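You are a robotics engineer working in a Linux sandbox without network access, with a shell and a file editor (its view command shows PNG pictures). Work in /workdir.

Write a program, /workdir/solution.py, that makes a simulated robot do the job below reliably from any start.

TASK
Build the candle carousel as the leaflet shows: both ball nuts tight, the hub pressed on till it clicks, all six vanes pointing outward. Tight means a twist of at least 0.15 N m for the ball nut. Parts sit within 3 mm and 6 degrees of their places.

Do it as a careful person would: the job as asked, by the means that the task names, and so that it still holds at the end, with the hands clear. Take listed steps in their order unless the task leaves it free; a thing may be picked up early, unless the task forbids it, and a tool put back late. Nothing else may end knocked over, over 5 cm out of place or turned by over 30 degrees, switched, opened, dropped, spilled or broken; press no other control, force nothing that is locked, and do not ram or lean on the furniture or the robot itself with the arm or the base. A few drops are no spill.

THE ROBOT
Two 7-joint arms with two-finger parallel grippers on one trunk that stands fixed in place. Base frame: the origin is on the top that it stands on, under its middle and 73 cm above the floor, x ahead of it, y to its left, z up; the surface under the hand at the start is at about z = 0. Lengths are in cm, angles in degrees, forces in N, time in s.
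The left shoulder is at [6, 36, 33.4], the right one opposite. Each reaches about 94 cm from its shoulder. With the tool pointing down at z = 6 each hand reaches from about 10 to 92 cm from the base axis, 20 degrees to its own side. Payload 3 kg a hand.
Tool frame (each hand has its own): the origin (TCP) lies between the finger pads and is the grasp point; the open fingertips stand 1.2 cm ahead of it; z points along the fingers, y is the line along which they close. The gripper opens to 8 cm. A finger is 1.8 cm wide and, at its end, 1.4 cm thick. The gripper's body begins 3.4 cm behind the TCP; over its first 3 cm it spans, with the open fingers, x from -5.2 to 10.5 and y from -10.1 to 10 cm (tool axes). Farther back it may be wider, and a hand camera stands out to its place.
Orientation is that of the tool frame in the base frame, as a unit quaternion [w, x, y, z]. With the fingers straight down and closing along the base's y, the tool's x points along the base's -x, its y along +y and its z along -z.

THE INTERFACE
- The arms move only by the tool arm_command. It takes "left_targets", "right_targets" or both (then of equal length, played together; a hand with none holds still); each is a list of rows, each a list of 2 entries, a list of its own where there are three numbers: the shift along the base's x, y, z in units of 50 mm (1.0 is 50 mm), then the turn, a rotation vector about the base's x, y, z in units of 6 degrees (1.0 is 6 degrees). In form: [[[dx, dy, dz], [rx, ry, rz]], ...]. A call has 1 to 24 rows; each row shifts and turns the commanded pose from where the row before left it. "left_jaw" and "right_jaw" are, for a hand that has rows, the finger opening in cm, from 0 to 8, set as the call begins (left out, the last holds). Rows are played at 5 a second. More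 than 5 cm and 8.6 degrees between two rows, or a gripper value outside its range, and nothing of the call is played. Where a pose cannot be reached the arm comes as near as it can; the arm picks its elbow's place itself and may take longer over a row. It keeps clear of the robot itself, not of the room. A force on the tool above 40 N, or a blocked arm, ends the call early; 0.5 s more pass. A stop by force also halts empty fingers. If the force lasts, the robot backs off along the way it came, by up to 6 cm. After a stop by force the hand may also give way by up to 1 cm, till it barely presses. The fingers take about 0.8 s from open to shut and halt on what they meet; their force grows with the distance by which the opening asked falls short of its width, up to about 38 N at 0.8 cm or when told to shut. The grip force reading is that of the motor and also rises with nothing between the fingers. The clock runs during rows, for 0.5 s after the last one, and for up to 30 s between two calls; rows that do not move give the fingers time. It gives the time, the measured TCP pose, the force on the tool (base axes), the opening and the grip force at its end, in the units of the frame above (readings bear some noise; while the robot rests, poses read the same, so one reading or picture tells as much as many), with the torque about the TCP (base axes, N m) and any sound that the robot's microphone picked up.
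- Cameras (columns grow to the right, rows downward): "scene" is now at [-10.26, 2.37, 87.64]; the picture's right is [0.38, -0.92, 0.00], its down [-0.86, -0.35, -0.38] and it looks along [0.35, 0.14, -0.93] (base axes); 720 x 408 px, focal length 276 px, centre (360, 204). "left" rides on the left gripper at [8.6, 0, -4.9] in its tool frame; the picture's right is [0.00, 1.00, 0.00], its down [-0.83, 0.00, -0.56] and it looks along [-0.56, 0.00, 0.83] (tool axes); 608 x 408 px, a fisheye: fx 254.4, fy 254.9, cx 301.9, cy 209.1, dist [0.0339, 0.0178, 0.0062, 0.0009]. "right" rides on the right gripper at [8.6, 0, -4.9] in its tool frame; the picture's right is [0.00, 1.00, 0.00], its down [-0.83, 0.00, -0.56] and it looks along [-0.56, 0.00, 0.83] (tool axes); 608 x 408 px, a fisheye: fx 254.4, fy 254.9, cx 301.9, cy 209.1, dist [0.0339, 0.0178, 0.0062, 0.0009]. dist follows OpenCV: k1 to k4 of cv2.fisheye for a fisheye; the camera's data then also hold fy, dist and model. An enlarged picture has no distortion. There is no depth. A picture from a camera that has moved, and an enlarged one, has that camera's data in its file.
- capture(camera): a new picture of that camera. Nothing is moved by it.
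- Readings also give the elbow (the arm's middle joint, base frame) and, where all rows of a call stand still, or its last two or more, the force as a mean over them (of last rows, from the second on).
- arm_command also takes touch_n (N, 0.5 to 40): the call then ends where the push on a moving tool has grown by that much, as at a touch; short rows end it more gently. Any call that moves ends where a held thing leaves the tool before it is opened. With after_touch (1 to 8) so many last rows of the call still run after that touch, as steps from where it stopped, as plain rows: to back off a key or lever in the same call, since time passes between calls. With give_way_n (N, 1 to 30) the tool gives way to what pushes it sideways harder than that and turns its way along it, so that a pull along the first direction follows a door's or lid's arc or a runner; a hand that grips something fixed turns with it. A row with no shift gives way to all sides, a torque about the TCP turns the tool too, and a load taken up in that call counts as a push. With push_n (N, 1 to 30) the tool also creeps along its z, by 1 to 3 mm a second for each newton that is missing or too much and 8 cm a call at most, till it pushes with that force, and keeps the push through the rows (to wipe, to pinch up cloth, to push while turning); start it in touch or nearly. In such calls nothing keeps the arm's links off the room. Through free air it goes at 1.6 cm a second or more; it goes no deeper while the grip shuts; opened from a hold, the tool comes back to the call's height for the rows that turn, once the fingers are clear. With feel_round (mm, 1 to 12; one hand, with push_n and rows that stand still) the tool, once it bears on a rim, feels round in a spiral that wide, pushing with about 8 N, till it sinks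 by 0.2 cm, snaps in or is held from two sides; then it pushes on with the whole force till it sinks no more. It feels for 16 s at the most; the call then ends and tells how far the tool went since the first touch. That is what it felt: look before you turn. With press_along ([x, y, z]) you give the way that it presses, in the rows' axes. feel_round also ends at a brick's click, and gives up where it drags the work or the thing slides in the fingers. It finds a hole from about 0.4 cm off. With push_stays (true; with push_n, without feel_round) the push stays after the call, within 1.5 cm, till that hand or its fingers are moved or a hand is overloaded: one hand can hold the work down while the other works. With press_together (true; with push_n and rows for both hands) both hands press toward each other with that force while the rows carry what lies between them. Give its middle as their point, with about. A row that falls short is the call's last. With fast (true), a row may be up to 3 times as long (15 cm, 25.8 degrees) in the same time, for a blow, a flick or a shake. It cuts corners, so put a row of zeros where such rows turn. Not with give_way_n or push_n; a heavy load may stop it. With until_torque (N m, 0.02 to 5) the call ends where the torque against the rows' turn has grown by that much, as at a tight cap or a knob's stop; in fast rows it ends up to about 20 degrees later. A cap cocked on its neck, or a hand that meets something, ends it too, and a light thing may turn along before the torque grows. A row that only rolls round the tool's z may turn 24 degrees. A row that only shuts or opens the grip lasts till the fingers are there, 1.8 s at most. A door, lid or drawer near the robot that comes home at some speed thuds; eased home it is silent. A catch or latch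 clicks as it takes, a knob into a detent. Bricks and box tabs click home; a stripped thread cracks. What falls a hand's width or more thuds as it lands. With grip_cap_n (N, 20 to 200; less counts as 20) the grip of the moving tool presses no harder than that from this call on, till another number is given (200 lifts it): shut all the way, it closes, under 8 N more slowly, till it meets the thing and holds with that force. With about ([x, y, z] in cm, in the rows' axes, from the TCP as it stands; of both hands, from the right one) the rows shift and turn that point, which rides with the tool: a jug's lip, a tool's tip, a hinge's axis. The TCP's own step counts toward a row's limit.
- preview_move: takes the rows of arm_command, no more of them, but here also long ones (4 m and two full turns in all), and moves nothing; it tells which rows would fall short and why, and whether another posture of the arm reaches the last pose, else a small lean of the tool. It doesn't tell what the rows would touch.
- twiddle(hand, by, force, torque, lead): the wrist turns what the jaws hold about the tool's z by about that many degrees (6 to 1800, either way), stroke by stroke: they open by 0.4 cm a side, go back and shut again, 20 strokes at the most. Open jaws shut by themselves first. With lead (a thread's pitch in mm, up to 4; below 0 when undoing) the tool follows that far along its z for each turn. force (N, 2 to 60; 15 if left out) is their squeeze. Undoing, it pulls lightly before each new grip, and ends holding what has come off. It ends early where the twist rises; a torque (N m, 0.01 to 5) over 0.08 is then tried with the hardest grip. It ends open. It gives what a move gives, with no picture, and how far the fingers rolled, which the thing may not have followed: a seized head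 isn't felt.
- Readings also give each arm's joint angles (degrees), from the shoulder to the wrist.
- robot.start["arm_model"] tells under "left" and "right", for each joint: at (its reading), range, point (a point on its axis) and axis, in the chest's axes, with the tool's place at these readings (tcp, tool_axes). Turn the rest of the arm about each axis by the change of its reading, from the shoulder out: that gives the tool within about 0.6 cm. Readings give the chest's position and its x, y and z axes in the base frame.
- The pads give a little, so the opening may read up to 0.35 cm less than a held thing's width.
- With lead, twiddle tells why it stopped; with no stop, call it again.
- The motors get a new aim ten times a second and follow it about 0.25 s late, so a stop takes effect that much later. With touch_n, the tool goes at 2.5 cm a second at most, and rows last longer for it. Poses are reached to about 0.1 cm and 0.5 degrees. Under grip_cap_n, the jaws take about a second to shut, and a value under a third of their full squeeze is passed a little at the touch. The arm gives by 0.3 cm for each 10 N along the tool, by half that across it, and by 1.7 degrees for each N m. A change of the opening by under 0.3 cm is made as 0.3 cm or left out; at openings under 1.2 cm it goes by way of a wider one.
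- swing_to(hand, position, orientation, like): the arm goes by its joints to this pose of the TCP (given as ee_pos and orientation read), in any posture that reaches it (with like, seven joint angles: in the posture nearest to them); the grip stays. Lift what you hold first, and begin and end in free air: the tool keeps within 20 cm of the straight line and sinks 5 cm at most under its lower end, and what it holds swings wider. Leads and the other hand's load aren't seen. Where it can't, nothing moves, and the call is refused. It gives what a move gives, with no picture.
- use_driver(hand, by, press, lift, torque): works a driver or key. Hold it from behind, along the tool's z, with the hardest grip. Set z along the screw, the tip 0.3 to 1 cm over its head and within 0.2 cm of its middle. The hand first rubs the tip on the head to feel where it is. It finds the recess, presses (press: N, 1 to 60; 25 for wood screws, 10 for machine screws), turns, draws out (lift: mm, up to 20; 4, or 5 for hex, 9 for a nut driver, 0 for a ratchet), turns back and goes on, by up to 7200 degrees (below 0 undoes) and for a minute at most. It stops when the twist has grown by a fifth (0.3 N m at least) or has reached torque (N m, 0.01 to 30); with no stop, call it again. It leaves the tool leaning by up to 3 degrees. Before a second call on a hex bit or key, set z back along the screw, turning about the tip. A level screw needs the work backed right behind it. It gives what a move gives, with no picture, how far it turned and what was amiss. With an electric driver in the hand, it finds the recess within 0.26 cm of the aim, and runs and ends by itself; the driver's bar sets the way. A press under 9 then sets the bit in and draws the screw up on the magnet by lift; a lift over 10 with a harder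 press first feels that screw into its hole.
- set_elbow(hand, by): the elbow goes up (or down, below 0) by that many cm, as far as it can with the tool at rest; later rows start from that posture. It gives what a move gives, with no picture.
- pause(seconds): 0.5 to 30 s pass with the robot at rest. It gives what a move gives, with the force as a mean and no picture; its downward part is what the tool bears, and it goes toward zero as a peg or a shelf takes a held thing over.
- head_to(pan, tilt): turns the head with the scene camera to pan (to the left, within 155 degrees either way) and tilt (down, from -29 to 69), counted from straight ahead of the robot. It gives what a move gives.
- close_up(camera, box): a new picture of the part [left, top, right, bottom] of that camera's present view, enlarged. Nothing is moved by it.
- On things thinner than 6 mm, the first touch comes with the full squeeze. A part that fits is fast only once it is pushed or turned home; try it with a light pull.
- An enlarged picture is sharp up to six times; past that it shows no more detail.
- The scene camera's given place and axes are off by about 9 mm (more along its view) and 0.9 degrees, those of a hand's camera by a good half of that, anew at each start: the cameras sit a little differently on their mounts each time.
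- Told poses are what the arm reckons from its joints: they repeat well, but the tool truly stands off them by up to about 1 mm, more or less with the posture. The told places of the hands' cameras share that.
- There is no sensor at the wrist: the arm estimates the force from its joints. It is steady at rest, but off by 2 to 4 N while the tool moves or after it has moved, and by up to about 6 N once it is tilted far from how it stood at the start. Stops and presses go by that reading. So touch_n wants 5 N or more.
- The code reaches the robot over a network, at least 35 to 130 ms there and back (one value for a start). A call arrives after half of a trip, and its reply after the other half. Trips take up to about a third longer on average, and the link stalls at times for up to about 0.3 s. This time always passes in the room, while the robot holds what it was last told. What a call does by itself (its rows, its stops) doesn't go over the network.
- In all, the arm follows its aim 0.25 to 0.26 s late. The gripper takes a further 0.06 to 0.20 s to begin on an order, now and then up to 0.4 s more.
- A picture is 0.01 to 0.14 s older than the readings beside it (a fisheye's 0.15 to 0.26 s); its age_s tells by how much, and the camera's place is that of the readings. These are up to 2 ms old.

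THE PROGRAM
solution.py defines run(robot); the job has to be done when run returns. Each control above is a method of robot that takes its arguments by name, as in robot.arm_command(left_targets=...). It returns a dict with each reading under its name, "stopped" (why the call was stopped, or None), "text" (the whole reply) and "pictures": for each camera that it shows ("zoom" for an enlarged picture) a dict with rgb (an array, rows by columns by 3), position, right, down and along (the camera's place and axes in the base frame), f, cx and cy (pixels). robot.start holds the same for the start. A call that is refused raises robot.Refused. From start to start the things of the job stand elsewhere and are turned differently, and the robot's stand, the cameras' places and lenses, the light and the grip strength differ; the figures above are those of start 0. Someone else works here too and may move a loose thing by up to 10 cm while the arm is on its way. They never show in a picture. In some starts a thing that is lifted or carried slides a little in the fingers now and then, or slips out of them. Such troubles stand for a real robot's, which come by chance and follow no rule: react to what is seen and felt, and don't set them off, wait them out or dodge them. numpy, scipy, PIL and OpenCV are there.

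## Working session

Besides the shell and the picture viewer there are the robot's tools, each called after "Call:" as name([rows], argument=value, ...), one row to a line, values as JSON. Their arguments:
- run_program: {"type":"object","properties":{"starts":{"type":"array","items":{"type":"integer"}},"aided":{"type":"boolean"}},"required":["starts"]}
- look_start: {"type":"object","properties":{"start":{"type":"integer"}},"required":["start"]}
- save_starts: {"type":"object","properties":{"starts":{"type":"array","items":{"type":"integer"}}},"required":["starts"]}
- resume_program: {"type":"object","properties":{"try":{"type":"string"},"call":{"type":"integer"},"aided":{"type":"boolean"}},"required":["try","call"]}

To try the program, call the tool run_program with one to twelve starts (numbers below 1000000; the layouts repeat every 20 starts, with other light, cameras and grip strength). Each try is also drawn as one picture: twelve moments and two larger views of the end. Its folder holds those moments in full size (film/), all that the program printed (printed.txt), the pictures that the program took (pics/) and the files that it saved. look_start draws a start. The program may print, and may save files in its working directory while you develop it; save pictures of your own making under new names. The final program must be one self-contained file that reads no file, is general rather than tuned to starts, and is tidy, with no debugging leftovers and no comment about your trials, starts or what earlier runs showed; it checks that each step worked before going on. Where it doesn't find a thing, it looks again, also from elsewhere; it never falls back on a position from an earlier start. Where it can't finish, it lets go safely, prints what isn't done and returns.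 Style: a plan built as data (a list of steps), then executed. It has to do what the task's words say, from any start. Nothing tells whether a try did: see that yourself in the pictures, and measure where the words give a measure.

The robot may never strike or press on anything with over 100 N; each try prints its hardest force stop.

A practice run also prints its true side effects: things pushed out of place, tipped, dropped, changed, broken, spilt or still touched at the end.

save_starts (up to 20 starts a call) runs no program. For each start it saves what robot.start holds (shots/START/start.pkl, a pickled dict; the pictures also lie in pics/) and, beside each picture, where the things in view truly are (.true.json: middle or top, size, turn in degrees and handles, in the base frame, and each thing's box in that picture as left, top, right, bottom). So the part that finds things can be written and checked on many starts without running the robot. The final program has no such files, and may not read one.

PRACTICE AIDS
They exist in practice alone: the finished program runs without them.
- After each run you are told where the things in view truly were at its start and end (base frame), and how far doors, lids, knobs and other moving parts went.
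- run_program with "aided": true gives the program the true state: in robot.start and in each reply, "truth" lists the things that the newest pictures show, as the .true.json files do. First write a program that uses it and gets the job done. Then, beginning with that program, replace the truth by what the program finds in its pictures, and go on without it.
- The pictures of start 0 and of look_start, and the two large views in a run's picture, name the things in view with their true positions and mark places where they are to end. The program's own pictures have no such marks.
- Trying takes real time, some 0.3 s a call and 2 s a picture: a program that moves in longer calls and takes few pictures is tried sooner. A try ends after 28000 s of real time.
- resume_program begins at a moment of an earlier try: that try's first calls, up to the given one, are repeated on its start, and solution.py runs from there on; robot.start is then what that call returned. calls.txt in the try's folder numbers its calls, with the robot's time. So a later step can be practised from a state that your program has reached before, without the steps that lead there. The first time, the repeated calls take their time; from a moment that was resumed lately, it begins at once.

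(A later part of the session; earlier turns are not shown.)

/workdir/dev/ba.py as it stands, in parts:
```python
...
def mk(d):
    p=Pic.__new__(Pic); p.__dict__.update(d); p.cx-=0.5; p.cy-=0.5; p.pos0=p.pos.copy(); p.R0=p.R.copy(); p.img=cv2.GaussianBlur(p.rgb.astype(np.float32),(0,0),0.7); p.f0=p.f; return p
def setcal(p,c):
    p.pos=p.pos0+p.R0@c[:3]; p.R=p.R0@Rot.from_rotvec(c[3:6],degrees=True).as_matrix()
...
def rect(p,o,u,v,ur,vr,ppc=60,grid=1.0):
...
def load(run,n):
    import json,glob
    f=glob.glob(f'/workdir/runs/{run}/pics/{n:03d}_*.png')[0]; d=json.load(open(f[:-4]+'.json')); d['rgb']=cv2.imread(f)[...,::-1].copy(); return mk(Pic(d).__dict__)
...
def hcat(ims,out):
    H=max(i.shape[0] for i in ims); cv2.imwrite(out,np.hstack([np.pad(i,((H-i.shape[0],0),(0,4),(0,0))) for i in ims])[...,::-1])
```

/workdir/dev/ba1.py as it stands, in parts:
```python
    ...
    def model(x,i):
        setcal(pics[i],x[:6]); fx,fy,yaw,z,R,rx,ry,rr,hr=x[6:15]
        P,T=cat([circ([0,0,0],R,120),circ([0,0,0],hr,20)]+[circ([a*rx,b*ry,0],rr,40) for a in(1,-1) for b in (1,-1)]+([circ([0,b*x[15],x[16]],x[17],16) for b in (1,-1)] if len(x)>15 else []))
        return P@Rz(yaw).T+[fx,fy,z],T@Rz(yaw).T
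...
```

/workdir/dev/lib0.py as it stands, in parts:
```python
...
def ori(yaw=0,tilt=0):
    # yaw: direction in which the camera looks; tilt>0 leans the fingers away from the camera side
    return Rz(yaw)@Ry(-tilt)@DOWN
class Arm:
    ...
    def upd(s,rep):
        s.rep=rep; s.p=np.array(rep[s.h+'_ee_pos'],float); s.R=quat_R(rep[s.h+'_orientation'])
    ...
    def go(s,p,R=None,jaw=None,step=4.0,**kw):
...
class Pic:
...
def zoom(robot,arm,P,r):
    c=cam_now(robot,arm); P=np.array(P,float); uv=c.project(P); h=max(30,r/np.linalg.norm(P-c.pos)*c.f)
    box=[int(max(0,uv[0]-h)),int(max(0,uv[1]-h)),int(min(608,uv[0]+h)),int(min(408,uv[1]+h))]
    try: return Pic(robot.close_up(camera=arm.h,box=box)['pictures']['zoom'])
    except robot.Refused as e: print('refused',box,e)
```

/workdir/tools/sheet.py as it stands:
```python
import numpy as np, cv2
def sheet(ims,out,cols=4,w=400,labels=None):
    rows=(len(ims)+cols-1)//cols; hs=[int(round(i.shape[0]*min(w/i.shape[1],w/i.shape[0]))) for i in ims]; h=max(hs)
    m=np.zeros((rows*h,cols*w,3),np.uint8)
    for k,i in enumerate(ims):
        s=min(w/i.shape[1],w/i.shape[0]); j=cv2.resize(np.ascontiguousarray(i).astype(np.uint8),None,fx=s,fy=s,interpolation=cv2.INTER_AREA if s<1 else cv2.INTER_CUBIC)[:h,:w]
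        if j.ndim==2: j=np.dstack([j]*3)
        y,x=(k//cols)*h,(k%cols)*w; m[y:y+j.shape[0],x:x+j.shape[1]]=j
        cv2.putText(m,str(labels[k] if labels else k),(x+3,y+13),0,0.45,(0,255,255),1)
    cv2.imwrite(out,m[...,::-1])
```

View /tmp/a.png

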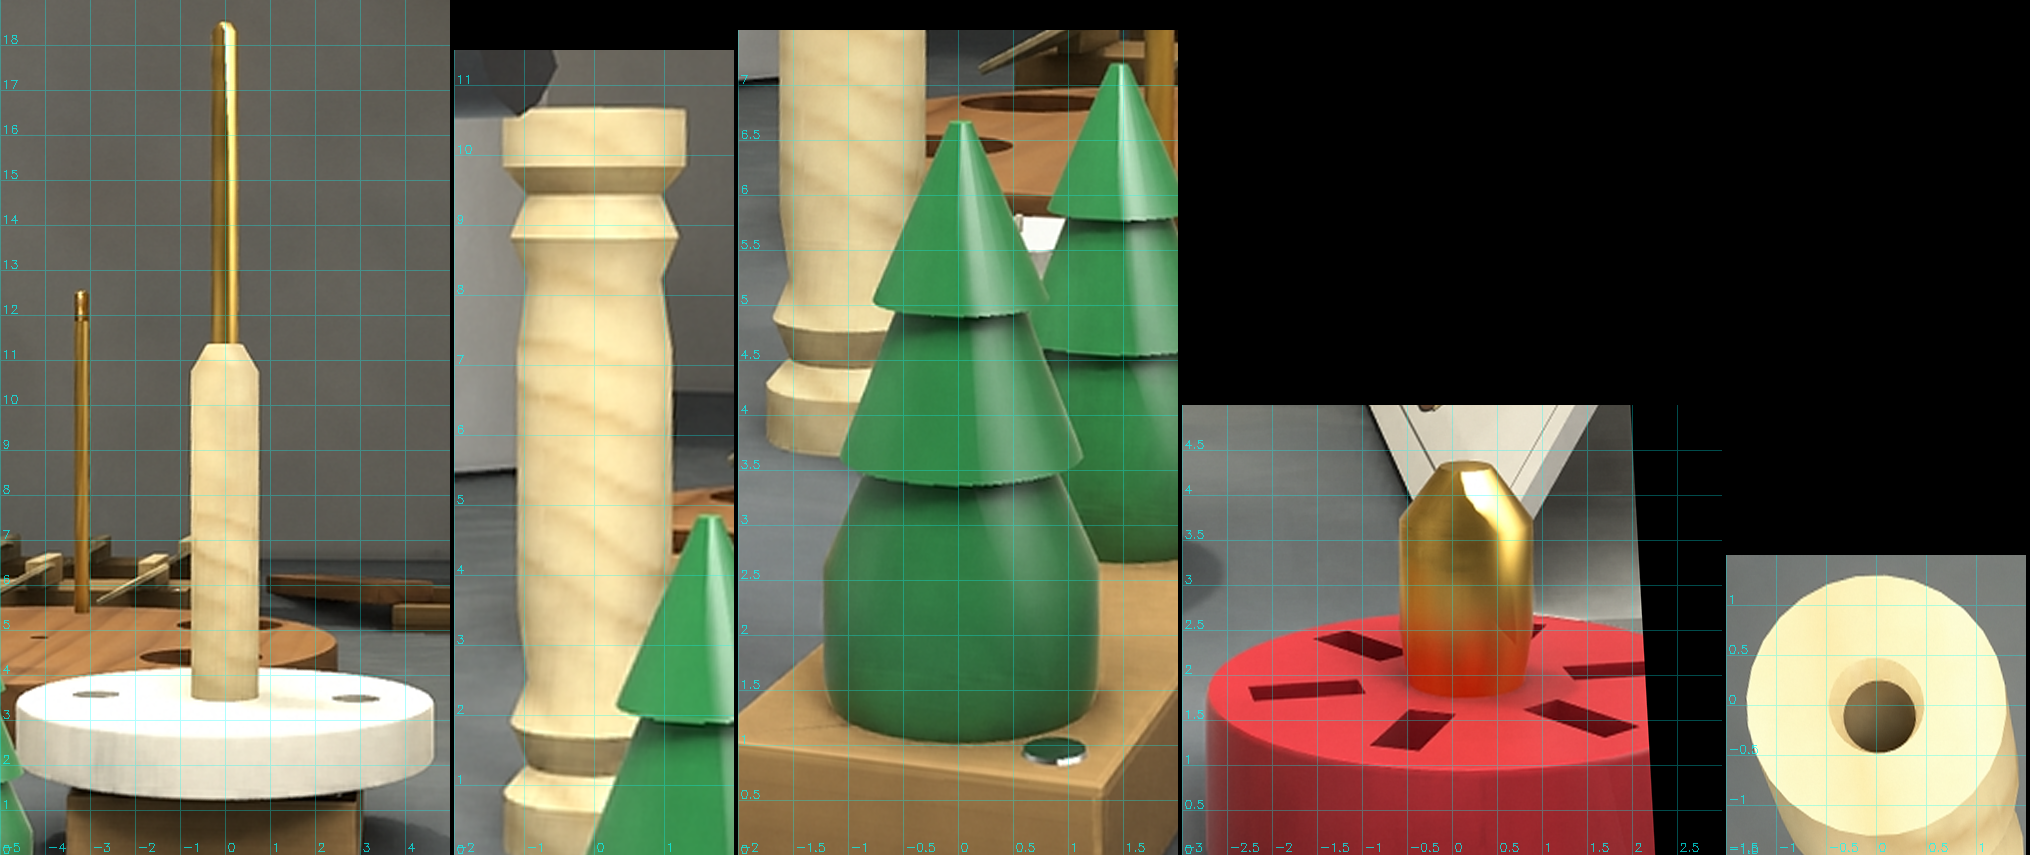

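```bash
cd /workdir; cat >> dev/lib0.py <<'EOF'
LOGF=open('log.txt','w'); SHOTS=[]
def say(*a):
    print(*[np.round(x,2) if isinstance(x,np.ndarray) else x for x in a],file=LOGF,flush=True)
STD=('left_','right_','t:','chest','head pan','left joints','right joints')
def st(a,tag=''):
    r=a.rep; h=a.h
    say(tag,'t',r['t'],a.p,'F',r[h+'_wrist_force'],'T',r[h+'_wrist_torque'],'gap',r[h+'_finger_gap'],r[h+'_grip_force'],[l for l in r['text'].split('\n') if not l.startswith(STD)])
def settle(a): a.upd(a.r.pause(seconds=0.5))
def shot(a,P,r,tag=''):
    p=zoom(a.r,a,P,r)
    if p: SHOTS.append(dict(tag=tag,h=a.h,pic=p.__dict__,p=a.p,R=a.R,j=a.rep[a.h+'_joint angles'],gap=a.rep[a.h+'_finger_gap'])); pickle.dump(SHOTS,open('log.pkl','wb'))
def jaw(a,w,n=1,**kw):
    a.upd(a.r.arm_command(**{a.h+'_targets':[[[0,0,0],[0,0,0]]]*n,a.h+'_jaw':w},**kw))
def fine(a,p,R=None):
    if R is None: R=a.R
    a.go(p,R); settle(a); a.go(p,R)
EOF
cat > tools/v.py <<'EOF'
import sys,pickle,glob,os; sys.path.insert(0,'/workdir/tools')
from sheet import sheet
run=sorted(glob.glob('/workdir/runs/*'))[-1]
cols=int(sys.argv[1]) if len(sys.argv)>1 else 4; w=int(sys.argv[2]) if len(sys.argv)>2 else 400
print(run); print(open(run+'/log.txt').read())
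if os.path.exists(run+'/log.pkl'):
    log=pickle.load(open(run+'/log.pkl','rb'))
    sheet([l['pic']['rgb'] for l in log],'/tmp/a.png',cols,w,[str(i)+l['tag'] for i,l in enumerate(log)])
EOF
cat > dev/e4.py <<'EOF'
def run(robot):
    L=Arm(robot,'left'); R=Arm(robot,'right')
    F=np.array([33.887,8.066,0]); A=np.array
    L.go([36,34,30],ori(-90,0)); L.go([36,30,14],ori(-90,35))
    R.go([30,-11,32],ori(90)); st(R,'a'); settle(R); st(R,'a')
    for i in range(2): jaw(R,8); st(R,'zero')
    for i in range(2): R.go([30,-11,32],ori(90)); st(R,'corr'); settle(R); st(R,'corr')
    R.upd(robot.arm_command(right_targets=[[[0.006,0,0],[0,0,0]]])); st(R,'0.03'); settle(R); st(R,'0.03')
    # tealight
    o=ori(30)
    R.go([23.49,-10.67,20],o,jaw=5.5); fine(R,[23.49,-10.67,6],o)
    R.go([23.49,-10.67,2.05],o,touch_n=8); st(R,'down')
    jaw(R,0,grip_cap_n=20); st(R,'grip')
    R.go([23.49,-10.67,6],o); settle(R); st(R,'lift'); shot(R,R.p-[0,0,1],4,'tea')
    R.go([23.49,-10.67,20],o); o=ori(0); T=F+[-6.21,-4.35,0]
    R.go(T+[0,0,20],o); fine(R,T+[0,0,4.5],o); st(R,'over'); shot(L,T+[0,0,2],5,'tea'); 
    R.go(T+[0,0,2.6],o,step=0.5,touch_n=6); st(R,'in'); settle(R); st(R,'in')
    jaw(R,5.2); R.go(T+[0,0,10],o); settle(R); shot(R,T+[0,0,2],3,'tea placed');shot(L,T+[0,0,2],3,'tea')
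    R.go(T+[0,0,28],o)
    # turntable
    S=A([42.59,-12.896,0]); o=ori(0)
    R.go(S+[0,0,28],o,jaw=3); fine(R,S+[0,0,21],o); R.go(S+[0,0,16.5],o,touch_n=8); st(R,'down')
    jaw(R,0,grip_cap_n=200); st(R,'grip'); shot(R,R.p,3,'spindle')
    R.go(S+[0,0,20],o,step=1); settle(R); st(R,'lift'); shot(R,R.p-[0,0,13],6,'disc')
    R.go(S+[0,0,33],o); R.go(F+[0,0,33],o); fine(R,F+[0,0,22],o); st(R,'over'); shot(L,F+[0,0,5],5,'pin'); shot(R,R.p-[0,0,13],6,'disc')
    R.go(F+[0,0,18.7],o); R.go(F+[0,0,16],o,step=0.4,touch_n=6); st(R,'in'); settle(R); st(R,'in'); shot(L,F+[0,0,3],5,'pin')
    jaw(R,3); R.go(F+[0,0,28],o); settle(R); shot(L,F+[0,0,10],11,'stand'); shot(R,F+[0,0,8],11,'stand')
EOF
cat dev/lib0.py dev/e4.py > solution.py
```

```text
(no output)
```

Call:
run_program(starts=[1])

```text
start 1: the program ran to its end; ended at 72 s after 61 calls; force stops 2, the hardest at 68 N; side effects: none; picture: runs/006_start1/film.png
truly, at the start (base frame, cm): carousel foot middle [33.8, 7.9, 7.4], turned -90.0 degrees; tall tealight middle [23.4, -10.8, 1.0], turned -93.0 degrees; tall tealight middle [32.9, -6.7, 1.0], turned -74.0 degrees; tall tealight middle [12.3, -15.3, 1.0], turned -89.0 degrees; tall tealight middle [22.5, -18.0, 1.0], turned -129.0 degrees; turntable with spindle middle [42.5, -13.0, 9.3], turned -90.0 degrees; turned tree middle [39.0, -22.7, 3.5], turned -90.0 degrees; turned pillar middle [20.3, -4.5, 5.3], turned -81.0 degrees; turned tree middle [39.0, -28.3, 3.5], turned -90.0 degrees; turned pillar middle [32.5, -14.0, 5.3], turned -58.0 degrees; cross beam middle [43.4, 36.3, 1.1], turned -70.0 degrees; wooden vane middle [24.5, 39.9, 1.9], turned -90.0 degrees; wooden vane middle [29.7, 39.9, 1.9], turned -90.0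 degrees; wooden vane middle [34.9, 39.9, 1.9], turned -90.0 degrees; wooden vane middle [24.5, 25.9, 1.9], turned -90.0 degrees; wooden vane middle [29.7, 25.9, 1.9], turned -90.0 degrees
truly, at the end (base frame, cm): carousel foot middle [41.8, -5.6, 9.0], turned -88.0 degrees; tall tealight middle [23.4, -11.0, 0.9], turned -93.0 degrees; tall tealight middle [32.9, -6.7, 1.0], turned -74.0 degrees; tall tealight middle [12.3, -15.3, 1.0], turned -89.0 degrees; tall tealight middle [22.4, -18.0, 1.0], turned -129.0 degrees; turntable with spindle middle [37.3, -18.0, 9.1], turned -80.0 degrees; turned tree middle [38.7, -25.2, 3.7], turned -75.0 degrees; turned pillar middle [17.6, 2.7, 1.2], turned 36.0 degrees; turned tree middle [39.0, -28.3, 3.5], turned -90.0 degrees; turned pillar middle [28.5, -19.9, 1.2], turned 133.0 degrees; cross beam middle [43.4, 36.3, 1.1], turned -70.0 degrees; wooden vane middle [24.5, 39.9, 1.9], turned -90.0 degrees; wooden vane middle [29.7, 39.9, 1.9], turned -90.0 degrees; wooden vane middle [34.9, 39.9, 1.9], turned -90.0 degrees; wooden vane middle [24.5, 25.9, 1.9], turned -90.0 degrees; wooden vane middle [29.7, 25.9, 1.9], turned -90.0 degrees
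right go [ 23.49 -10.67   6.  ] -> [ 23.67 -10.35   7.05] stopped in row 4 (right hand): the force on the tool passed its limit at 40 N (the readings are from after the stop); the commanded pose is now the measured one [20.6, 2.0, 33.0, 170.9, -4.4, 7.3, 28.1]
right go [ 23.49 -10.67   6.  ] -> [23.38 -7.17  6.1 ] stopped in row 1 (right hand): the force on the tool passed its limit at 68 N (the readings are from after the stop); the commanded pose is now the measured one [2.1, 12.6, 50.2, 169.3, 2.3, -3.1, 15.2]
right go [ 23.49 -10.67   2.05] -> [ 24.12 -12.85   3.62] stopped in row 2 (right hand): the force on the tool changed by as much as was asked; the commanded pose now lies on the row's line, as far along as the tool got [46.7, 10.3, -2.8, 166.8, -47.3, 7.7, 63.9]
right go [ 42.59 -12.9   16.5 ] -> [ 42.68 -12.82  20.87] stopped in row 1 (right hand): the force on the tool changed by as much as was asked; the commanded pose now lies on the row's line, as far along as the tool got [9.2, -8.7, 23.5, 148.2, 5.3, 40.2, 28.3]
```

```bash
cd /workdir; python3 tools/v.py 6 300
```

```text
/workdir/runs/006_start1
a t 7.5 [ 29.98 -10.99  32.03] F [1.8, 1.0, 0.0] T [-0.09, 0.16, -0.07] gap 7.99 0.2 []
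a t 8.6 [ 29.98 -10.99  32.06] F [1.9, 1.0, -0.6] T [-0.07, 0.16, -0.05] gap 7.99 0.0 []
zero t 9.3 [ 29.98 -10.99  32.06] F [1.9, 1.1, -0.6] T [-0.08, 0.16, -0.04] gap 7.99 0.0 []
zero t 10.1 [ 29.99 -10.99  32.06] F [1.8, 1.2, -0.6] T [-0.1, 0.15, -0.05] gap 7.99 0.0 []
corr t 10.9 [ 29.98 -10.98  31.99] F [2.6, 1.0, 0.6] T [-0.1, 0.22, -0.05] gap 7.99 0.0 []
corr t 11.9 [ 29.98 -10.98  32.  ] F [2.5, 0.9, 0.4] T [-0.09, 0.2, -0.05] gap 7.99 0.1 []
corr t 12.7 [ 29.99 -10.99  31.99] F [2.7, -0.8, -0.1] T [0.08, 0.26, -0.07] gap 7.99 0.0 []
corr t 13.8 [ 29.99 -10.99  31.99] F [2.6, -0.9, -0.2] T [0.09, 0.26, -0.08] gap 7.99 0.1 []
0.03 t 14.5 [ 29.99 -10.99  31.99] F [2.8, -1.0, -0.2] T [0.1, 0.27, -0.09] gap 7.99 0.1 []
0.03 t 15.6 [ 29.99 -10.99  31.99] F [2.7, -1.0, -0.3] T [0.1, 0.26, -0.09] gap 7.99 0.1 []
down t 24.2 [ 24.12 -12.85   3.62] F [-0.1, 0.4, 1.5] T [-0.03, 0.0, -0.04] gap 5.5 0.1 ['stops so far: 2, the hardest at 68 N', "stopped in row 2 (right hand): the force on the tool changed by as much as was asked; the commanded pose now lies on the row's line, as far along as the tool got"]
grip t 27.6 [ 24.12 -12.87   3.58] F [0.1, 0.2, 0.8] T [-0.06, 0.02, -0.04] gap 0.0 8.5 ['stops so far: 2, the hardest at 68 N']
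lift t 29.5 [ 23.48 -10.62   6.02] F [-0.2, 0.2, -0.9] T [0.16, 0.06, 0.05] gap 0.0 8.3 ['stops so far: 2, the hardest at 68 N']
over t 35.7 [27.69  3.67  4.52] F [0.8, 0.8, -0.6] T [-0.12, 0.07, -0.01] gap 0.0 8.8 ['stops so far: 2, the hardest at 68 N']
in t 37.1 [27.67  3.75  2.62] F [1.7, 1.7, -0.4] T [-0.24, 0.13, -0.01] gap 0.0 8.8 ['stops so far: 2, the hardest at 68 N']
in t 38.2 [27.67  3.75  2.6 ] F [1.5, 1.7, -0.4] T [-0.24, 0.12, -0.01] gap 0.0 8.6 ['stops so far: 2, the hardest at 68 N']
down t 53.4 [ 42.68 -12.82  20.87] F [0.0, 0.5, -0.2] T [-0.26, 0.11, 0.04] gap 1.18 0.1 ['stops so far: 2, the hardest at 68 N', "stopped in row 1 (right hand): the force on the tool changed by as much as was asked; the commanded pose now lies on the row's line, as far along as the tool got"]
grip t 54.9 [ 42.67 -12.84  20.84] F [0.0, 2.6, -1.4] T [-0.25, -0.05, -0.05] gap 0.0 33.2 ['stops so far: 2, the hardest at 68 N']
lift t 56.9 [ 42.55 -12.91  20.04] F [1.1, 0.3, -0.2] T [-0.1, 0.07, 0.01] gap 0.0 33.2 ['stops so far: 2, the hardest at 68 N']
over t 63.3 [33.93  8.02 21.99] F [0.6, 1.4, -0.1] T [-0.24, 0.05, 0.11] gap 0.0 33.5 ['stops so far: 2, the hardest at 68 N']
in t 66.2 [33.9   8.01 15.99] F [-0.6, 0.7, 1.3] T [-0.05, -0.1, 0.07] gap 0.0 32.5 ['stops so far: 2, the hardest at 68 N']
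in t 67.2 [33.91  8.01 16.  ] F [-0.4, 0.6, 1.2] T [-0.05, -0.08, 0.08] gap 0.0 33.1 ['stops so far: 2, the hardest at 68 N']
```

View /tmp/a.png

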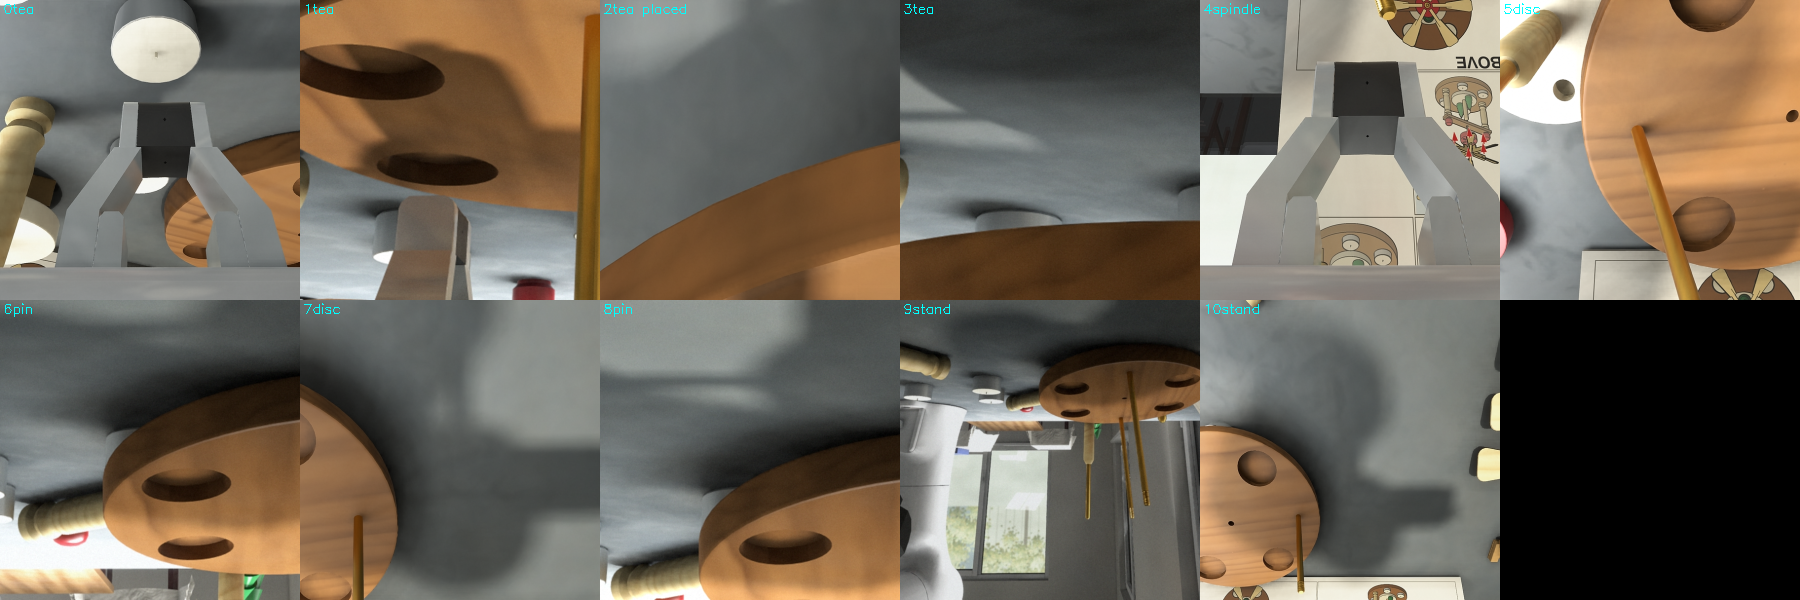

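```bash
cd /workdir/dev; cat > ba3.py <<'EOF'
from ba import *
log=pickle.load(open('/workdir/runs/005_start1/log.pkl','rb')); cal=pickle.load(open('/tmp/cal.pkl','rb'))
def L4(n,h):
    p=load('004_start1',n); setcal(p,cal[h]); return p
a=rect(L4(40,'left'),[35.8,-5,27.8],[-1,0,0],[0,0,1],(-7,12),(-2,20),34)
b=rect(L4(44,'left'),[35.8,-5,27.8],[-1,0,0],[0,0,1],(-11,11),(-2,20),34)
l=log[-2]; p=mk(l['pic']); setcal(p,cal['left'])
c=rect(p,l['p']+[-0.2,0.9,-0.2],[-1,0,0],[0,0,1],(-1,3),(-2,3),100,0.5)
hcat([a,b,c],'/tmp/a.png')
EOF
python3 ba3.py
```

```text
(no output)
```

View /tmp/a.png

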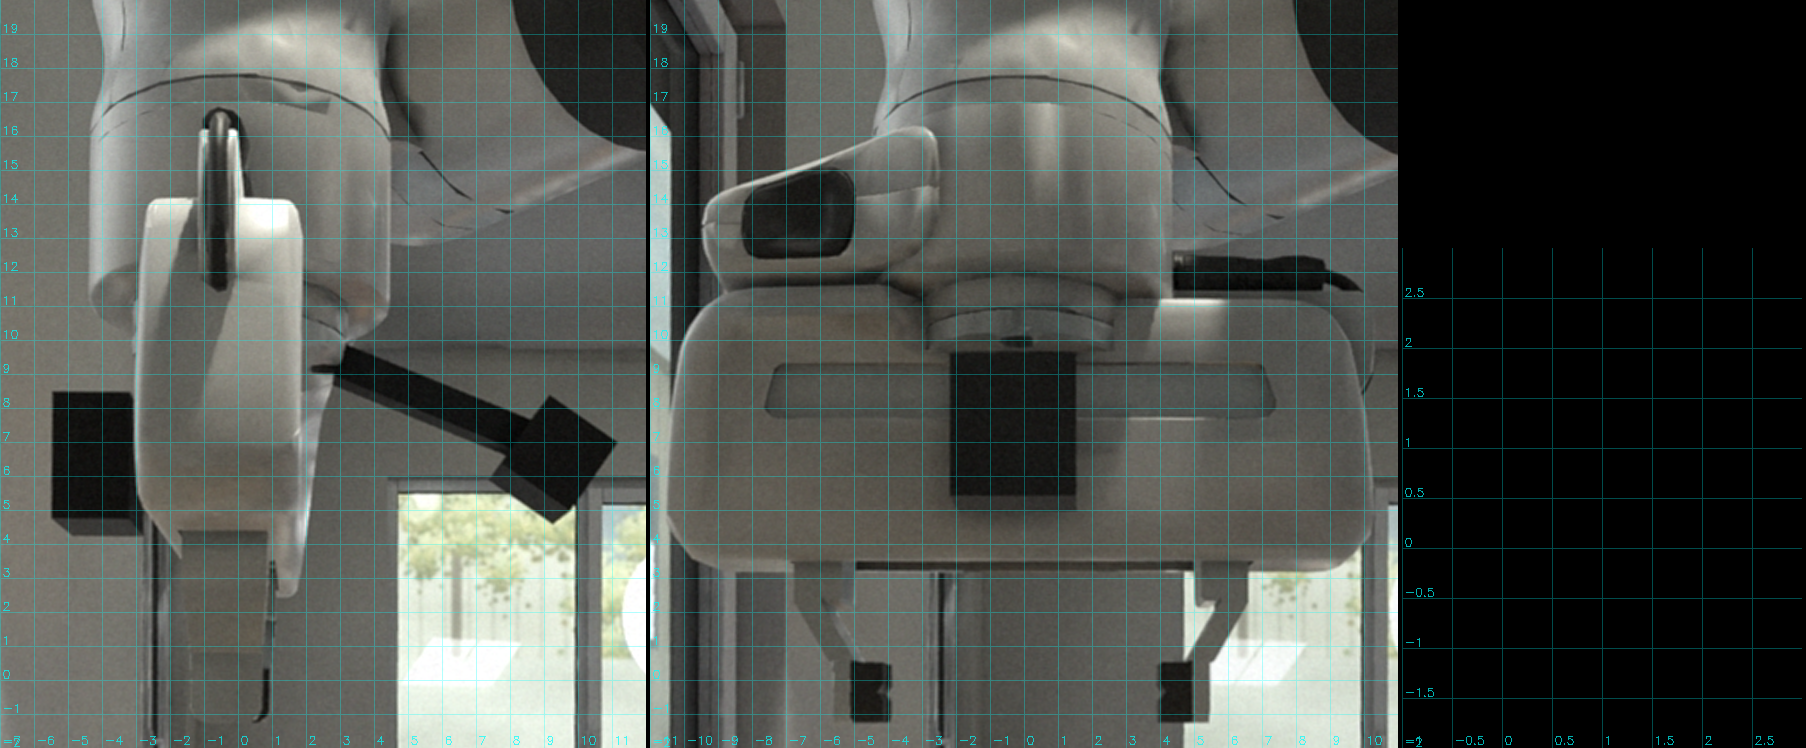

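```bash
cd /workdir; python3 -c "
import sys,pickle; sys.path+=['dev','tools']
from ba import *
ims=[]
for s in range(20):
    d=pickle.load(open(f'shots/{s}/start.pkl','rb')); p=Pic(d['pictures']['scene'])
    ims.append(rect(p,[0,0,0],[0,-1,0],[1,0,0],(-68,50),(-5,85),3.2,0))
sheet(ims,'/tmp/a.png',5,378)
"
```

```text
(no output)
```

View /tmp/a.png

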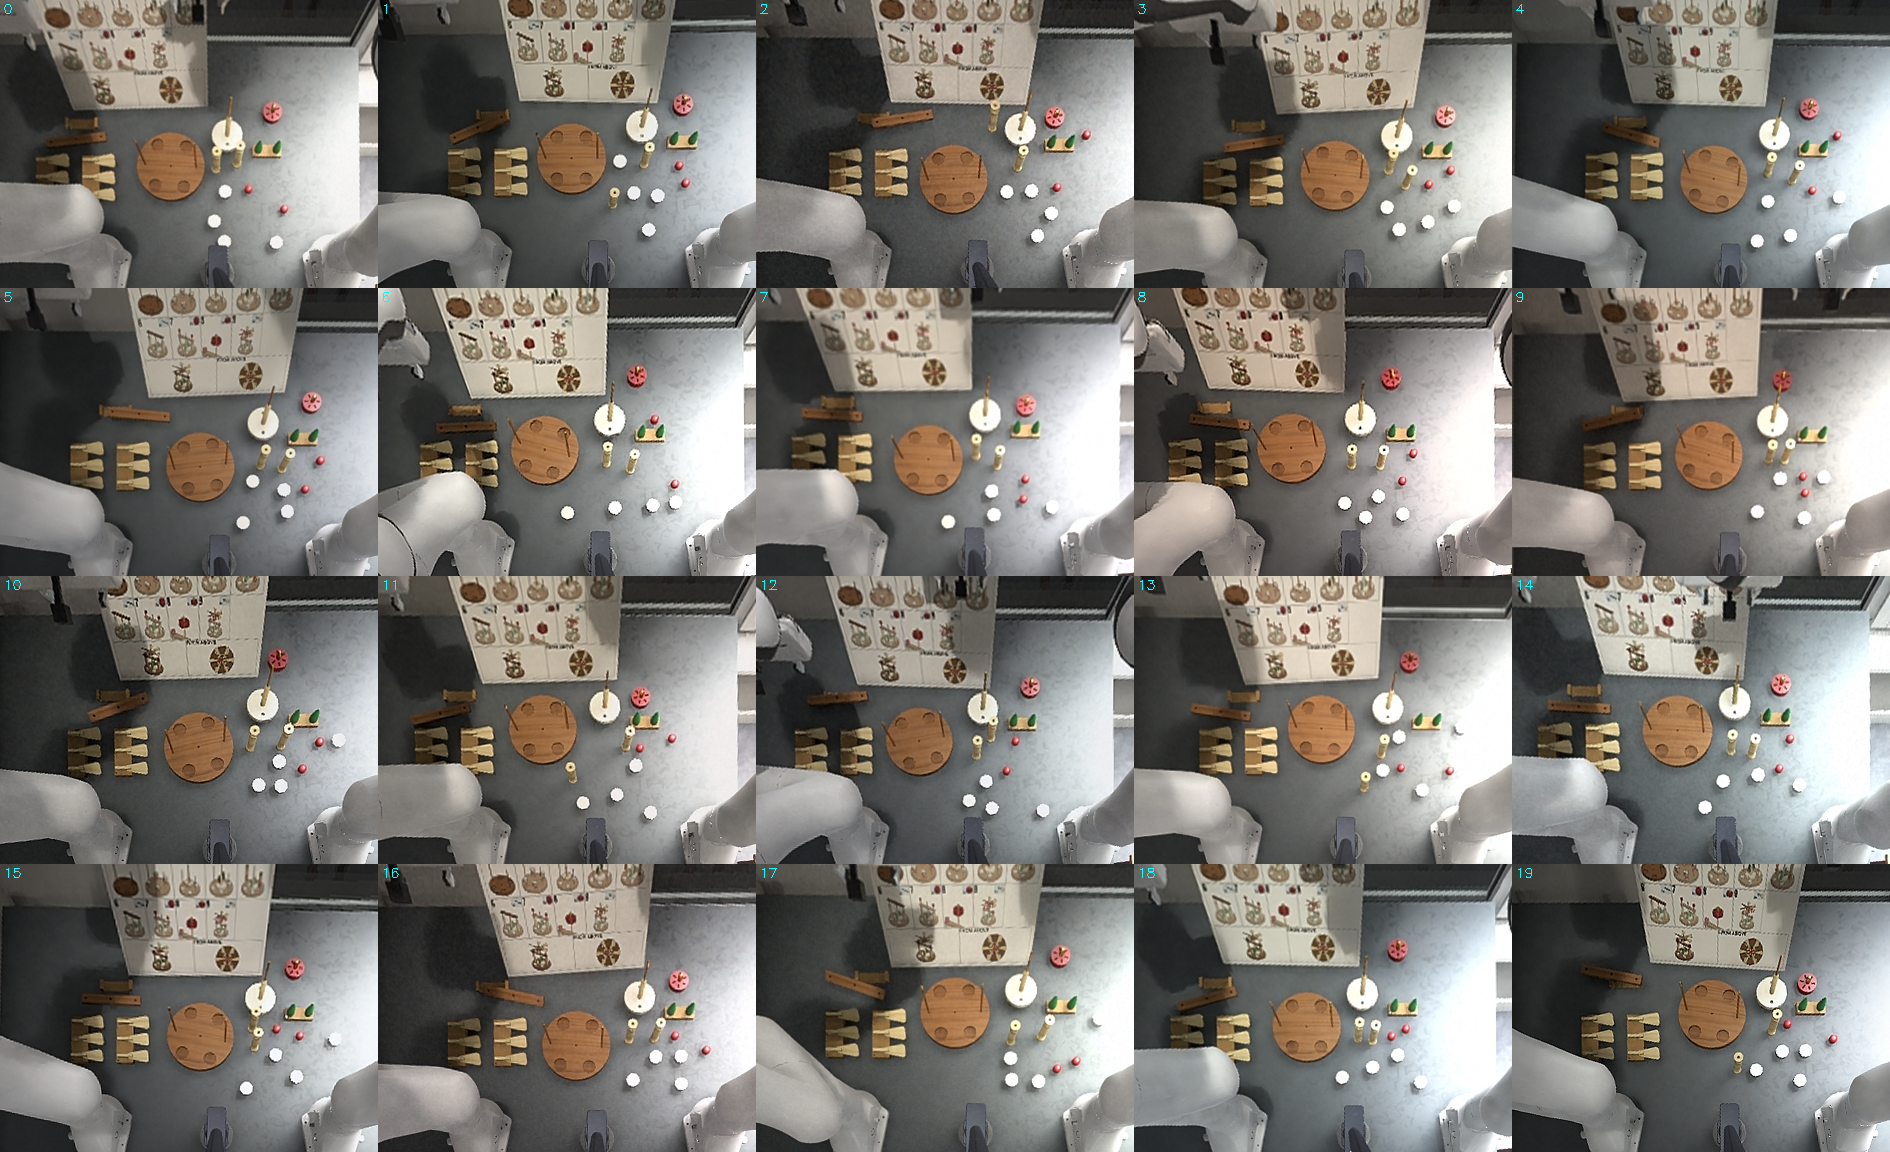

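```bash
mkdir -p /workdir/src; cd /workdir/src; cat > 00_head.py <<'EOF'
"""Builds the candle carousel of the leaflet with two arms and their hand cameras.

Lengths are in cm, angles in degrees, forces in N. Poses are 4 x 4 matrices in the base frame.
The kit is described once as solids; these give the edges that are fitted to the pictures and
the points that the hands keep clear of. PLAN, at the end, lists the leaflet's steps.
"""
import itertools
from dataclasses import dataclass, field

import cv2
import numpy as np
from scipy.optimize import least_squares
from scipy.spatial.transform import Rotation


class Failed(Exception):
    """A step, or one attempt at it, did not work."""


# ---------------------------------------------------------------------------- geometry

X, Y, Z = np.eye(3)


def unit(v):
    return v / (np.linalg.norm(v, axis=-1, keepdims=True) + 1e-12)


def norm(v):
    return np.linalg.norm(v, axis=-1)


def turn(vector):
    return Rotation.from_rotvec(np.asarray(vector, float), degrees=True).as_matrix()


def turn_vector(matrix):
    return Rotation.from_matrix(matrix).as_rotvec(degrees=True)


def pose(position=(0, 0, 0), axes=None):
    result = np.eye(4)
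    result[:3, 3] = position
    if axes is not None:
        result[:3, :3] = axes
    return result


def upright(position, yaw=0.0):
    return pose(position, turn(Z * yaw))


def shifted(frame, shift):
    return pose(frame[:3, 3] + shift, frame[:3, :3])


def inverse(frame):
    return pose(-frame[:3, :3].T @ frame[:3, 3], frame[:3, :3].T)


def place(frame, points):
    """Points given in a frame, in the axes that the frame is given in."""
    return np.asarray(points, float) @ frame[:3, :3].T + frame[:3, 3]


def yaw_of(frame):
    return np.degrees(np.arctan2(frame[1, 0], frame[0, 0]))


def angle_between(a, b):
    return np.degrees(np.arccos(np.clip(np.sum(unit(a) * unit(b), -1), -1, 1)))


def lean_of(frame):
    return angle_between(frame[:3, 2], Z)


def wrap(angle, period=360.0):
    return (angle + period / 2) % period - period / 2


def heading(yaw):
    return np.stack([np.cos(np.radians(yaw)), np.sin(np.radians(yaw)), np.zeros_like(yaw, float)], -1)


def tool_axes(yaw, tilt=0.0):
    """Fingers down, the camera looking toward yaw; a positive tilt swings the fingers that way too."""
    return turn(Z * yaw) @ turn(-Y * tilt) @ np.diag([-1.0, 1.0, -1.0])


def between(a, b, share):
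    swing = turn(turn_vector(b[:3, :3] @ a[:3, :3].T) * share)
    return pose(a[:3, 3] + (b[:3, 3] - a[:3, 3]) * share, swing @ a[:3, :3])

EOF
cat > 30_kin.py <<'EOF'

# ---------------------------------------------------------------------------- kinematics

class Chain:
    """The joints of one arm. All methods work on many postures at once."""

    def __init__(self, model, chest):
        self.at = np.array(model["at"], float)
        self.low, self.high = np.array(model["range"], float).T
        self.points = place(chest, model["point"])
        self.axes = unit(np.array(model["axis"]) @ chest[:3, :3].T)
        self.tool = chest @ pose(model["tcp"], Rotation.from_matrix(np.array(model["tool_axes"]).T).as_matrix())
        self.shoulder = self.points[0]

    def forward(self, joints):
        """The tool's poses, and a point on each joint's axis with that axis."""
        joints = np.atleast_2d(joints)
        axes, origin = np.tile(np.eye(3), (len(joints), 1, 1)), np.zeros((len(joints), 3))
        points, directions = [], []
        for point, axis, angle in zip(self.points, self.axes, (joints - self.at).T):
            points.append(axes @ point + origin)
            directions.append(axes @ axis)
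            axes = axes @ turn(angle[:, None] * axis)
            origin = points[-1] - axes @ point
        tools = np.tile(np.eye(4), (len(joints), 1, 1))
        tools[:, :3, :3] = axes @ self.tool[:3, :3]
        tools[:, :3, 3] = axes @ self.tool[:3, 3] + origin
        return tools, np.stack(points, 1), np.stack(directions, 1)

    def solve(self, tools, seeds, rounds=40):
        """Postures near the seeds that reach the poses, kept off the joints' ends; and which do reach."""
        joints = np.array(np.broadcast_to(seeds, (len(tools), 7)), float)
        for done in range(rounds + 1):
            now, points, axes = self.forward(joints)
            miss = np.concatenate([
                (tools[:, :3, 3] - now[:, :3, 3]) / 30,
                np.radians(turn_vector(tools[:, :3, :3] @ now[:, :3, :3].transpose(0, 2, 1)))], 1)
            if done == rounds:
                return joints, norm(miss) < 0.004
            rates = np.concatenate([np.cross(axes, now[:, None, :3, 3] - points) / 30, axes], 2)
            back = rates @ np.linalg.inv(rates.transpose(0, 2, 1) @ rates + 1e-4 * np.eye(6))
            ease = 0.3 * (np.clip(joints, self.low + JOINT_EASE, self.high - JOINT_EASE) - joints)
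            ease = ease * (done < rounds - 4)
            ease -= np.einsum("nij,nkj,nk->ni", back, rates, ease)
            step = np.degrees(np.einsum("nij,nj->ni", back, miss)) + ease
            step *= np.minimum(1, 20 / (abs(step).max(1, keepdims=True) + 1e-9))
            joints = np.clip(joints + step, self.low + 1, self.high - 1)

    def room(self, joints):
        """How far the postures are from the joints' ends, as a share of the ease wanted."""
        return (np.minimum(joints - self.low, self.high - joints) / JOINT_EASE).min(-1)


JOINT_EASE = np.array([15, 15, 15, 10, 15, 12, 15], float)

EOF
cd ..; cat > dev/k1.py <<'EOF'
import pickle
exec(open('/workdir/src/00_head.py').read()); exec(open('/workdir/src/30_kin.py').read())
np.set_printoptions(precision=0,suppress=True,linewidth=170)
d=pickle.load(open('/workdir/shots/1/start.pkl','rb'))
ch=Chain(d['arm_model']['left'],pose(d['chest position'],np.array(d['chest axes']).T))
import time
for xy in [(24.5,28.6),(24.5,38.6),(24.5,52.6),(34.9,42.6)]:
  for yaw in (-90,90):
    print(xy,yaw)
    b=-np.degrees(np.arctan2(xy[1]-36,xy[0]-6))
    seeds=np.array([[b,0,0,160,j5,10,wrap(yaw+b+j5+45)-45] for j5 in (-140,-100,-50,0,50,100,140)],float)
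    t=time.time(); q,ok=ch.solve(np.array([pose([*xy,3.2],tool_axes(yaw))]*len(seeds)),seeds)
    for qq in q[ok]:
        path=[qq]; good=True
        for z in (8,14,20,26,32):
            q2,o=ch.solve(pose([*xy,z],tool_axes(yaw))[None],path[-1],15); path.append(q2[0]); good&=o[0]
        path=np.array(path); P=ch.forward(path)[1]
        print('  ',qq,'%.2f'%ch.room(path).min(),good,'top',path[-1],'elbow',P[0,3],P[-1,3],'wrist',P[0,4])
EOF
python3 dev/k1.py
```

```text
(24.5, 28.6) -90
   [   3.   13.   -2.  166. -126.   -1.   37.] 0.07 False top [ 48. -79. -22. 171. -21.  87. -45.] elbow [21. 35. 62.] [-11.  60.  47.] wrist [30. 36. 24.]
   [  40.   13.    2.  166.  126.   -1. -174.] 0.07 False top [ -4. -79.  22. 171.  21.  87. -91.] elbow [17. 26. 62.] [-23.  31.  47.] wrist [24. 20. 24.]
(24.5, 28.6) 90
   [  18.   16.   -8.  161. -150.   -4. -110.] 0.07 False top [ -17.  -38.   23.  146. -163.  -32.  -93.] elbow [22. 32. 62.] [-6. 29. 63.] wrist [33. 32. 24.]
   [  18.   16.   -8.  161. -151.   -4. -109.] 0.07 False top [ -17.  -38.   23.  146. -163.  -32.  -93.] elbow [22. 32. 62.] [-6. 29. 63.] wrist [33. 31. 24.]
   [ 25.  16.   8. 161. 151.  -4. -28.] 0.07 False top [ 61. -38. -23. 146. 163. -32. -44.] elbow [20. 28. 62.] [ 2. 49. 63.] wrist [29. 21. 24.]
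   [ 26.  16.   8. 161. 150.  -4. -27.] 0.07 False top [ 61. -38. -23. 146. 163. -32. -44.] elbow [20. 28. 62.] [ 2. 49. 63.] wrist [28. 21. 24.]
(24.5, 38.6) -90
   [ -16.   15.   -6.  163. -150.   -3.   39.] 0.07 False top [ -47.  -41.   22.  147. -163.  -32.   57.] elbow [21. 41. 62.] [-2. 23. 62.] wrist [30. 45. 24.]
   [ -30.   13.    1.  167. -132.    0.   13.] 0.07 False top [ 132.   41. -158.  147. -163.  -32.   56.] elbow [19. 43. 62.] [-2. 23. 62.] wrist [26. 47. 24.]
   [  29.   13.  -12.  169.  124.    3. -197.] 0.07 False top [ -12.  -78.    3.  173.    3.   85. -101.] elbow [20. 30. 63.] [-22.  30.  48.] wrist [27. 30. 24.]
   [ -4.  15.   5. 162. 159.  -4. 111.] 0.07 False top [ 30. -40. -21. 147. 163. -32. 106.] elbow [22. 36. 62.] [-5. 46. 62.] wrist [33. 35. 24.]
   [ -4.  15.   5. 162. 159.  -4. 111.] 0.07 False top [ 30. -40. -21. 147. 163. -32. 106.] elbow [22. 36. 62.] [-5. 46. 62.] wrist [33. 35. 24.]
(24.5, 38.6) 90
   [ -15.   15.   -6.  163. -150.   -3. -141.] 0.07 False top [ -47.  -41.   22.  147. -163.  -32. -123.] elbow [21. 41. 62.] [-2. 23. 62.] wrist [30. 45. 24.]
   [ -15.   15.   -6.  163. -151.   -3. -139.] 0.07 False top [ -47.  -41.   22.  147. -163.  -32. -123.] elbow [21. 41. 62.] [-2. 23. 62.] wrist [30. 45. 24.]
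   [ 13.  13.  -1. 167. 132.   0. -29.] 0.07 False top [-148.   41.  158.  147.  163.  -32.  -72.] elbow [21. 33. 62.] [-5. 47. 62.] wrist [29. 31. 24.]
   [ -1.  15.   6. 163. 151.  -3. -57.] 0.07 False top [ 31. -41. -22. 147. 163. -32. -73.] elbow [22. 35. 62.] [-5. 46. 62.] wrist [32. 34. 24.]
   [ -1.  15.   6. 163. 150.  -3. -55.] 0.07 False top [ 30. -41. -22. 147. 163. -32. -73.] elbow [22. 35. 62.] [-5. 46. 62.] wrist [32. 34. 24.]
(24.5, 52.6) -90
   [ -36.   20.  -15.  152. -150.  -10.   10.] 0.07 False top [ -85.  -28.   30.  139. -163.  -32.   27.] elbow [20. 48. 60.] [ 9. 27. 65.] wrist [26. 61. 24.]
   [ -36.   20.  -15.  152. -150.  -10.   10.] 0.07 False top [ -85.  -28.   30.  139. -163.  -32.   27.] elbow [20. 48. 60.] [ 9. 27. 65.] wrist [26. 61. 24.]
   [-31.  15. -29. 167. -89.  -7. -61.] 0.10 False top [ -34.  -60.   -7.  167.   -6.   73. -126.] elbow [17. 47. 62.] [-14.  24.  56.] wrist [17. 57. 24.]
   [ -59.   15.   35.  169.   81.   -9. -195.] 0.10 False top [ -53.  -60.   10.  167.    9.   73. -141.] elbow [18. 46. 62.] [-7. 16. 56.] wrist [27. 44. 24.]
   [-48.  20.  15. 152. 150. -10.  85.] 0.07 False top [  1. -28. -30. 139. 163. -32.  69.] elbow [20. 48. 60.] [-3. 40. 65.] wrist [33. 53. 24.]
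   [-48.  20.  15. 152. 150. -10.  86.] 0.07 False top [  1. -28. -30. 139. 163. -32.  69.] elbow [20. 48. 60.] [-3. 40. 65.] wrist [33. 53. 24.]
(24.5, 52.6) 90
   [ -36.   20.  -15.  152. -150.  -10. -170.] 0.07 False top [ -85.  -28.   30.  139. -163.  -32. -153.] elbow [20. 48. 60.] [ 9. 27. 65.] wrist [26. 61. 24.]
   [ -36.   20.  -15.  152. -150.  -10. -169.] 0.07 False top [ -85.  -28.   30.  139. -163.  -32. -153.] elbow [20. 48. 60.] [ 9. 27. 65.] wrist [26. 61. 24.]
   [-24.  15. -35. 170. -74.  -9. 106.] 0.10 False top [-28. -61. -13. 167. -11.  73.  59.] elbow [17. 46. 62.] [-16.  26.  56.] wrist [16. 55. 24.]
   [-52.  15.  29. 167.  88.  -7. -23.] 0.10 False top [-49. -60.   6. 167.   6.  73.  43.] elbow [18. 46. 62.] [-9. 18. 56.] wrist [28. 44. 24.]
   [-48.  20.  15. 152. 150. -10. -94.] 0.07 False top [   1.  -28.  -30.  139.  163.  -32. -111.] elbow [20. 48. 60.] [-3. 40. 65.] wrist [33. 53. 24.]
   [-48.  20.  15. 152. 150. -10. -94.] 0.07 False top [   1.  -28.  -30.  139.  163.  -32. -111.] elbow [20. 48. 60.] [-3. 40. 65.] wrist [33. 53. 24.]
(34.9, 42.6) -90
   [  -1.   24.  -19.  143. -150.  -16.   42.] 0.07 False top [ -46.  -16.   26.  130. -163.  -32.   69.] elbow [26. 39. 59.] [ 8. 32. 66.] wrist [41. 49. 24.]
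   [-19.  13.  -5. 169. -40.  -2. -74.] 0.10 False top [ -34.  -50.   20.  161.   16.   68. -117.] elbow [20. 41. 62.] [-8. 23. 60.] wrist [26. 45. 24.]
   [ -13.   12.    0.  171.    0.   -3. -103.] 0.10 False top [ -13.  -47.   -0.  161.   -0.   66. -103.] elbow [20. 39. 63.] [-11.  32.  61.] wrist [26. 41. 24.]
   [  -7.   13.    5.  169.   40.   -2. -132.] 0.10 False top [  9. -50. -20. 161. -16.  68. -88.] elbow [21. 37. 62.] [-13.  42.  60.] wrist [28. 37. 24.]
   [-23.  24.  17. 143. 154. -16. 108.] 0.07 False top [ 20. -16. -27. 130. 163. -32.  85.] elbow [26. 42. 59.] [ 6. 40. 66.] wrist [43. 40. 24.]
   [-23.  24.  17. 143. 154. -16. 108.] 0.07 False top [ 20. -16. -27. 130. 163. -32.  85.] elbow [26. 42. 59.] [ 6. 40. 66.] wrist [43. 40. 24.]
(34.9, 42.6) 90
   [  -1.   24.  -19.  143. -150.  -16. -138.] 0.07 False top [ -46.  -16.   26.  130. -163.  -32. -110.] elbow [26. 39. 59.] [ 8. 32. 66.] wrist [41. 49. 24.]
   [  -1.   24.  -19.  143. -150.  -16. -138.] 0.07 False top [ -46.  -16.   26.  130. -163.  -32. -110.] elbow [26. 39. 59.] [ 8. 32. 66.] wrist [41. 49. 24.]
   [-18.  12.  -5. 169. -38.  -2. 105.] 0.10 False top [-33. -50.  19. 161.  16.  68.  63.] elbow [20. 41. 62.] [-8. 23. 60.] wrist [26. 45. 24.]
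   [-13.  12.   0. 171.   0.  -3.  77.] 0.10 False top [-13. -47.  -0. 161.  -0.  66.  77.] elbow [20. 39. 63.] [-11.  32.  61.] wrist [26. 41. 24.]
   [ -7.  13.   5. 169.  40.  -2.  48.] 0.10 False top [  9. -50. -20. 161. -16.  68.  92.] elbow [21. 37. 62.] [-13.  42.  60.] wrist [28. 37. 24.]
   [-25.  24.  19. 143. 150. -16. -68.] 0.07 False top [ 20. -16. -26. 130. 163. -32. -95.] elbow [26. 42. 59.] [ 6. 40. 66.] wrist [43. 39. 24.]
   [-25.  24.  19. 143. 150. -16. -68.] 0.07 False top [ 20. -16. -26. 130. 163. -32. -95.] elbow [25. 42. 59.] [ 6. 40. 66.] wrist [43. 39. 24.]
```

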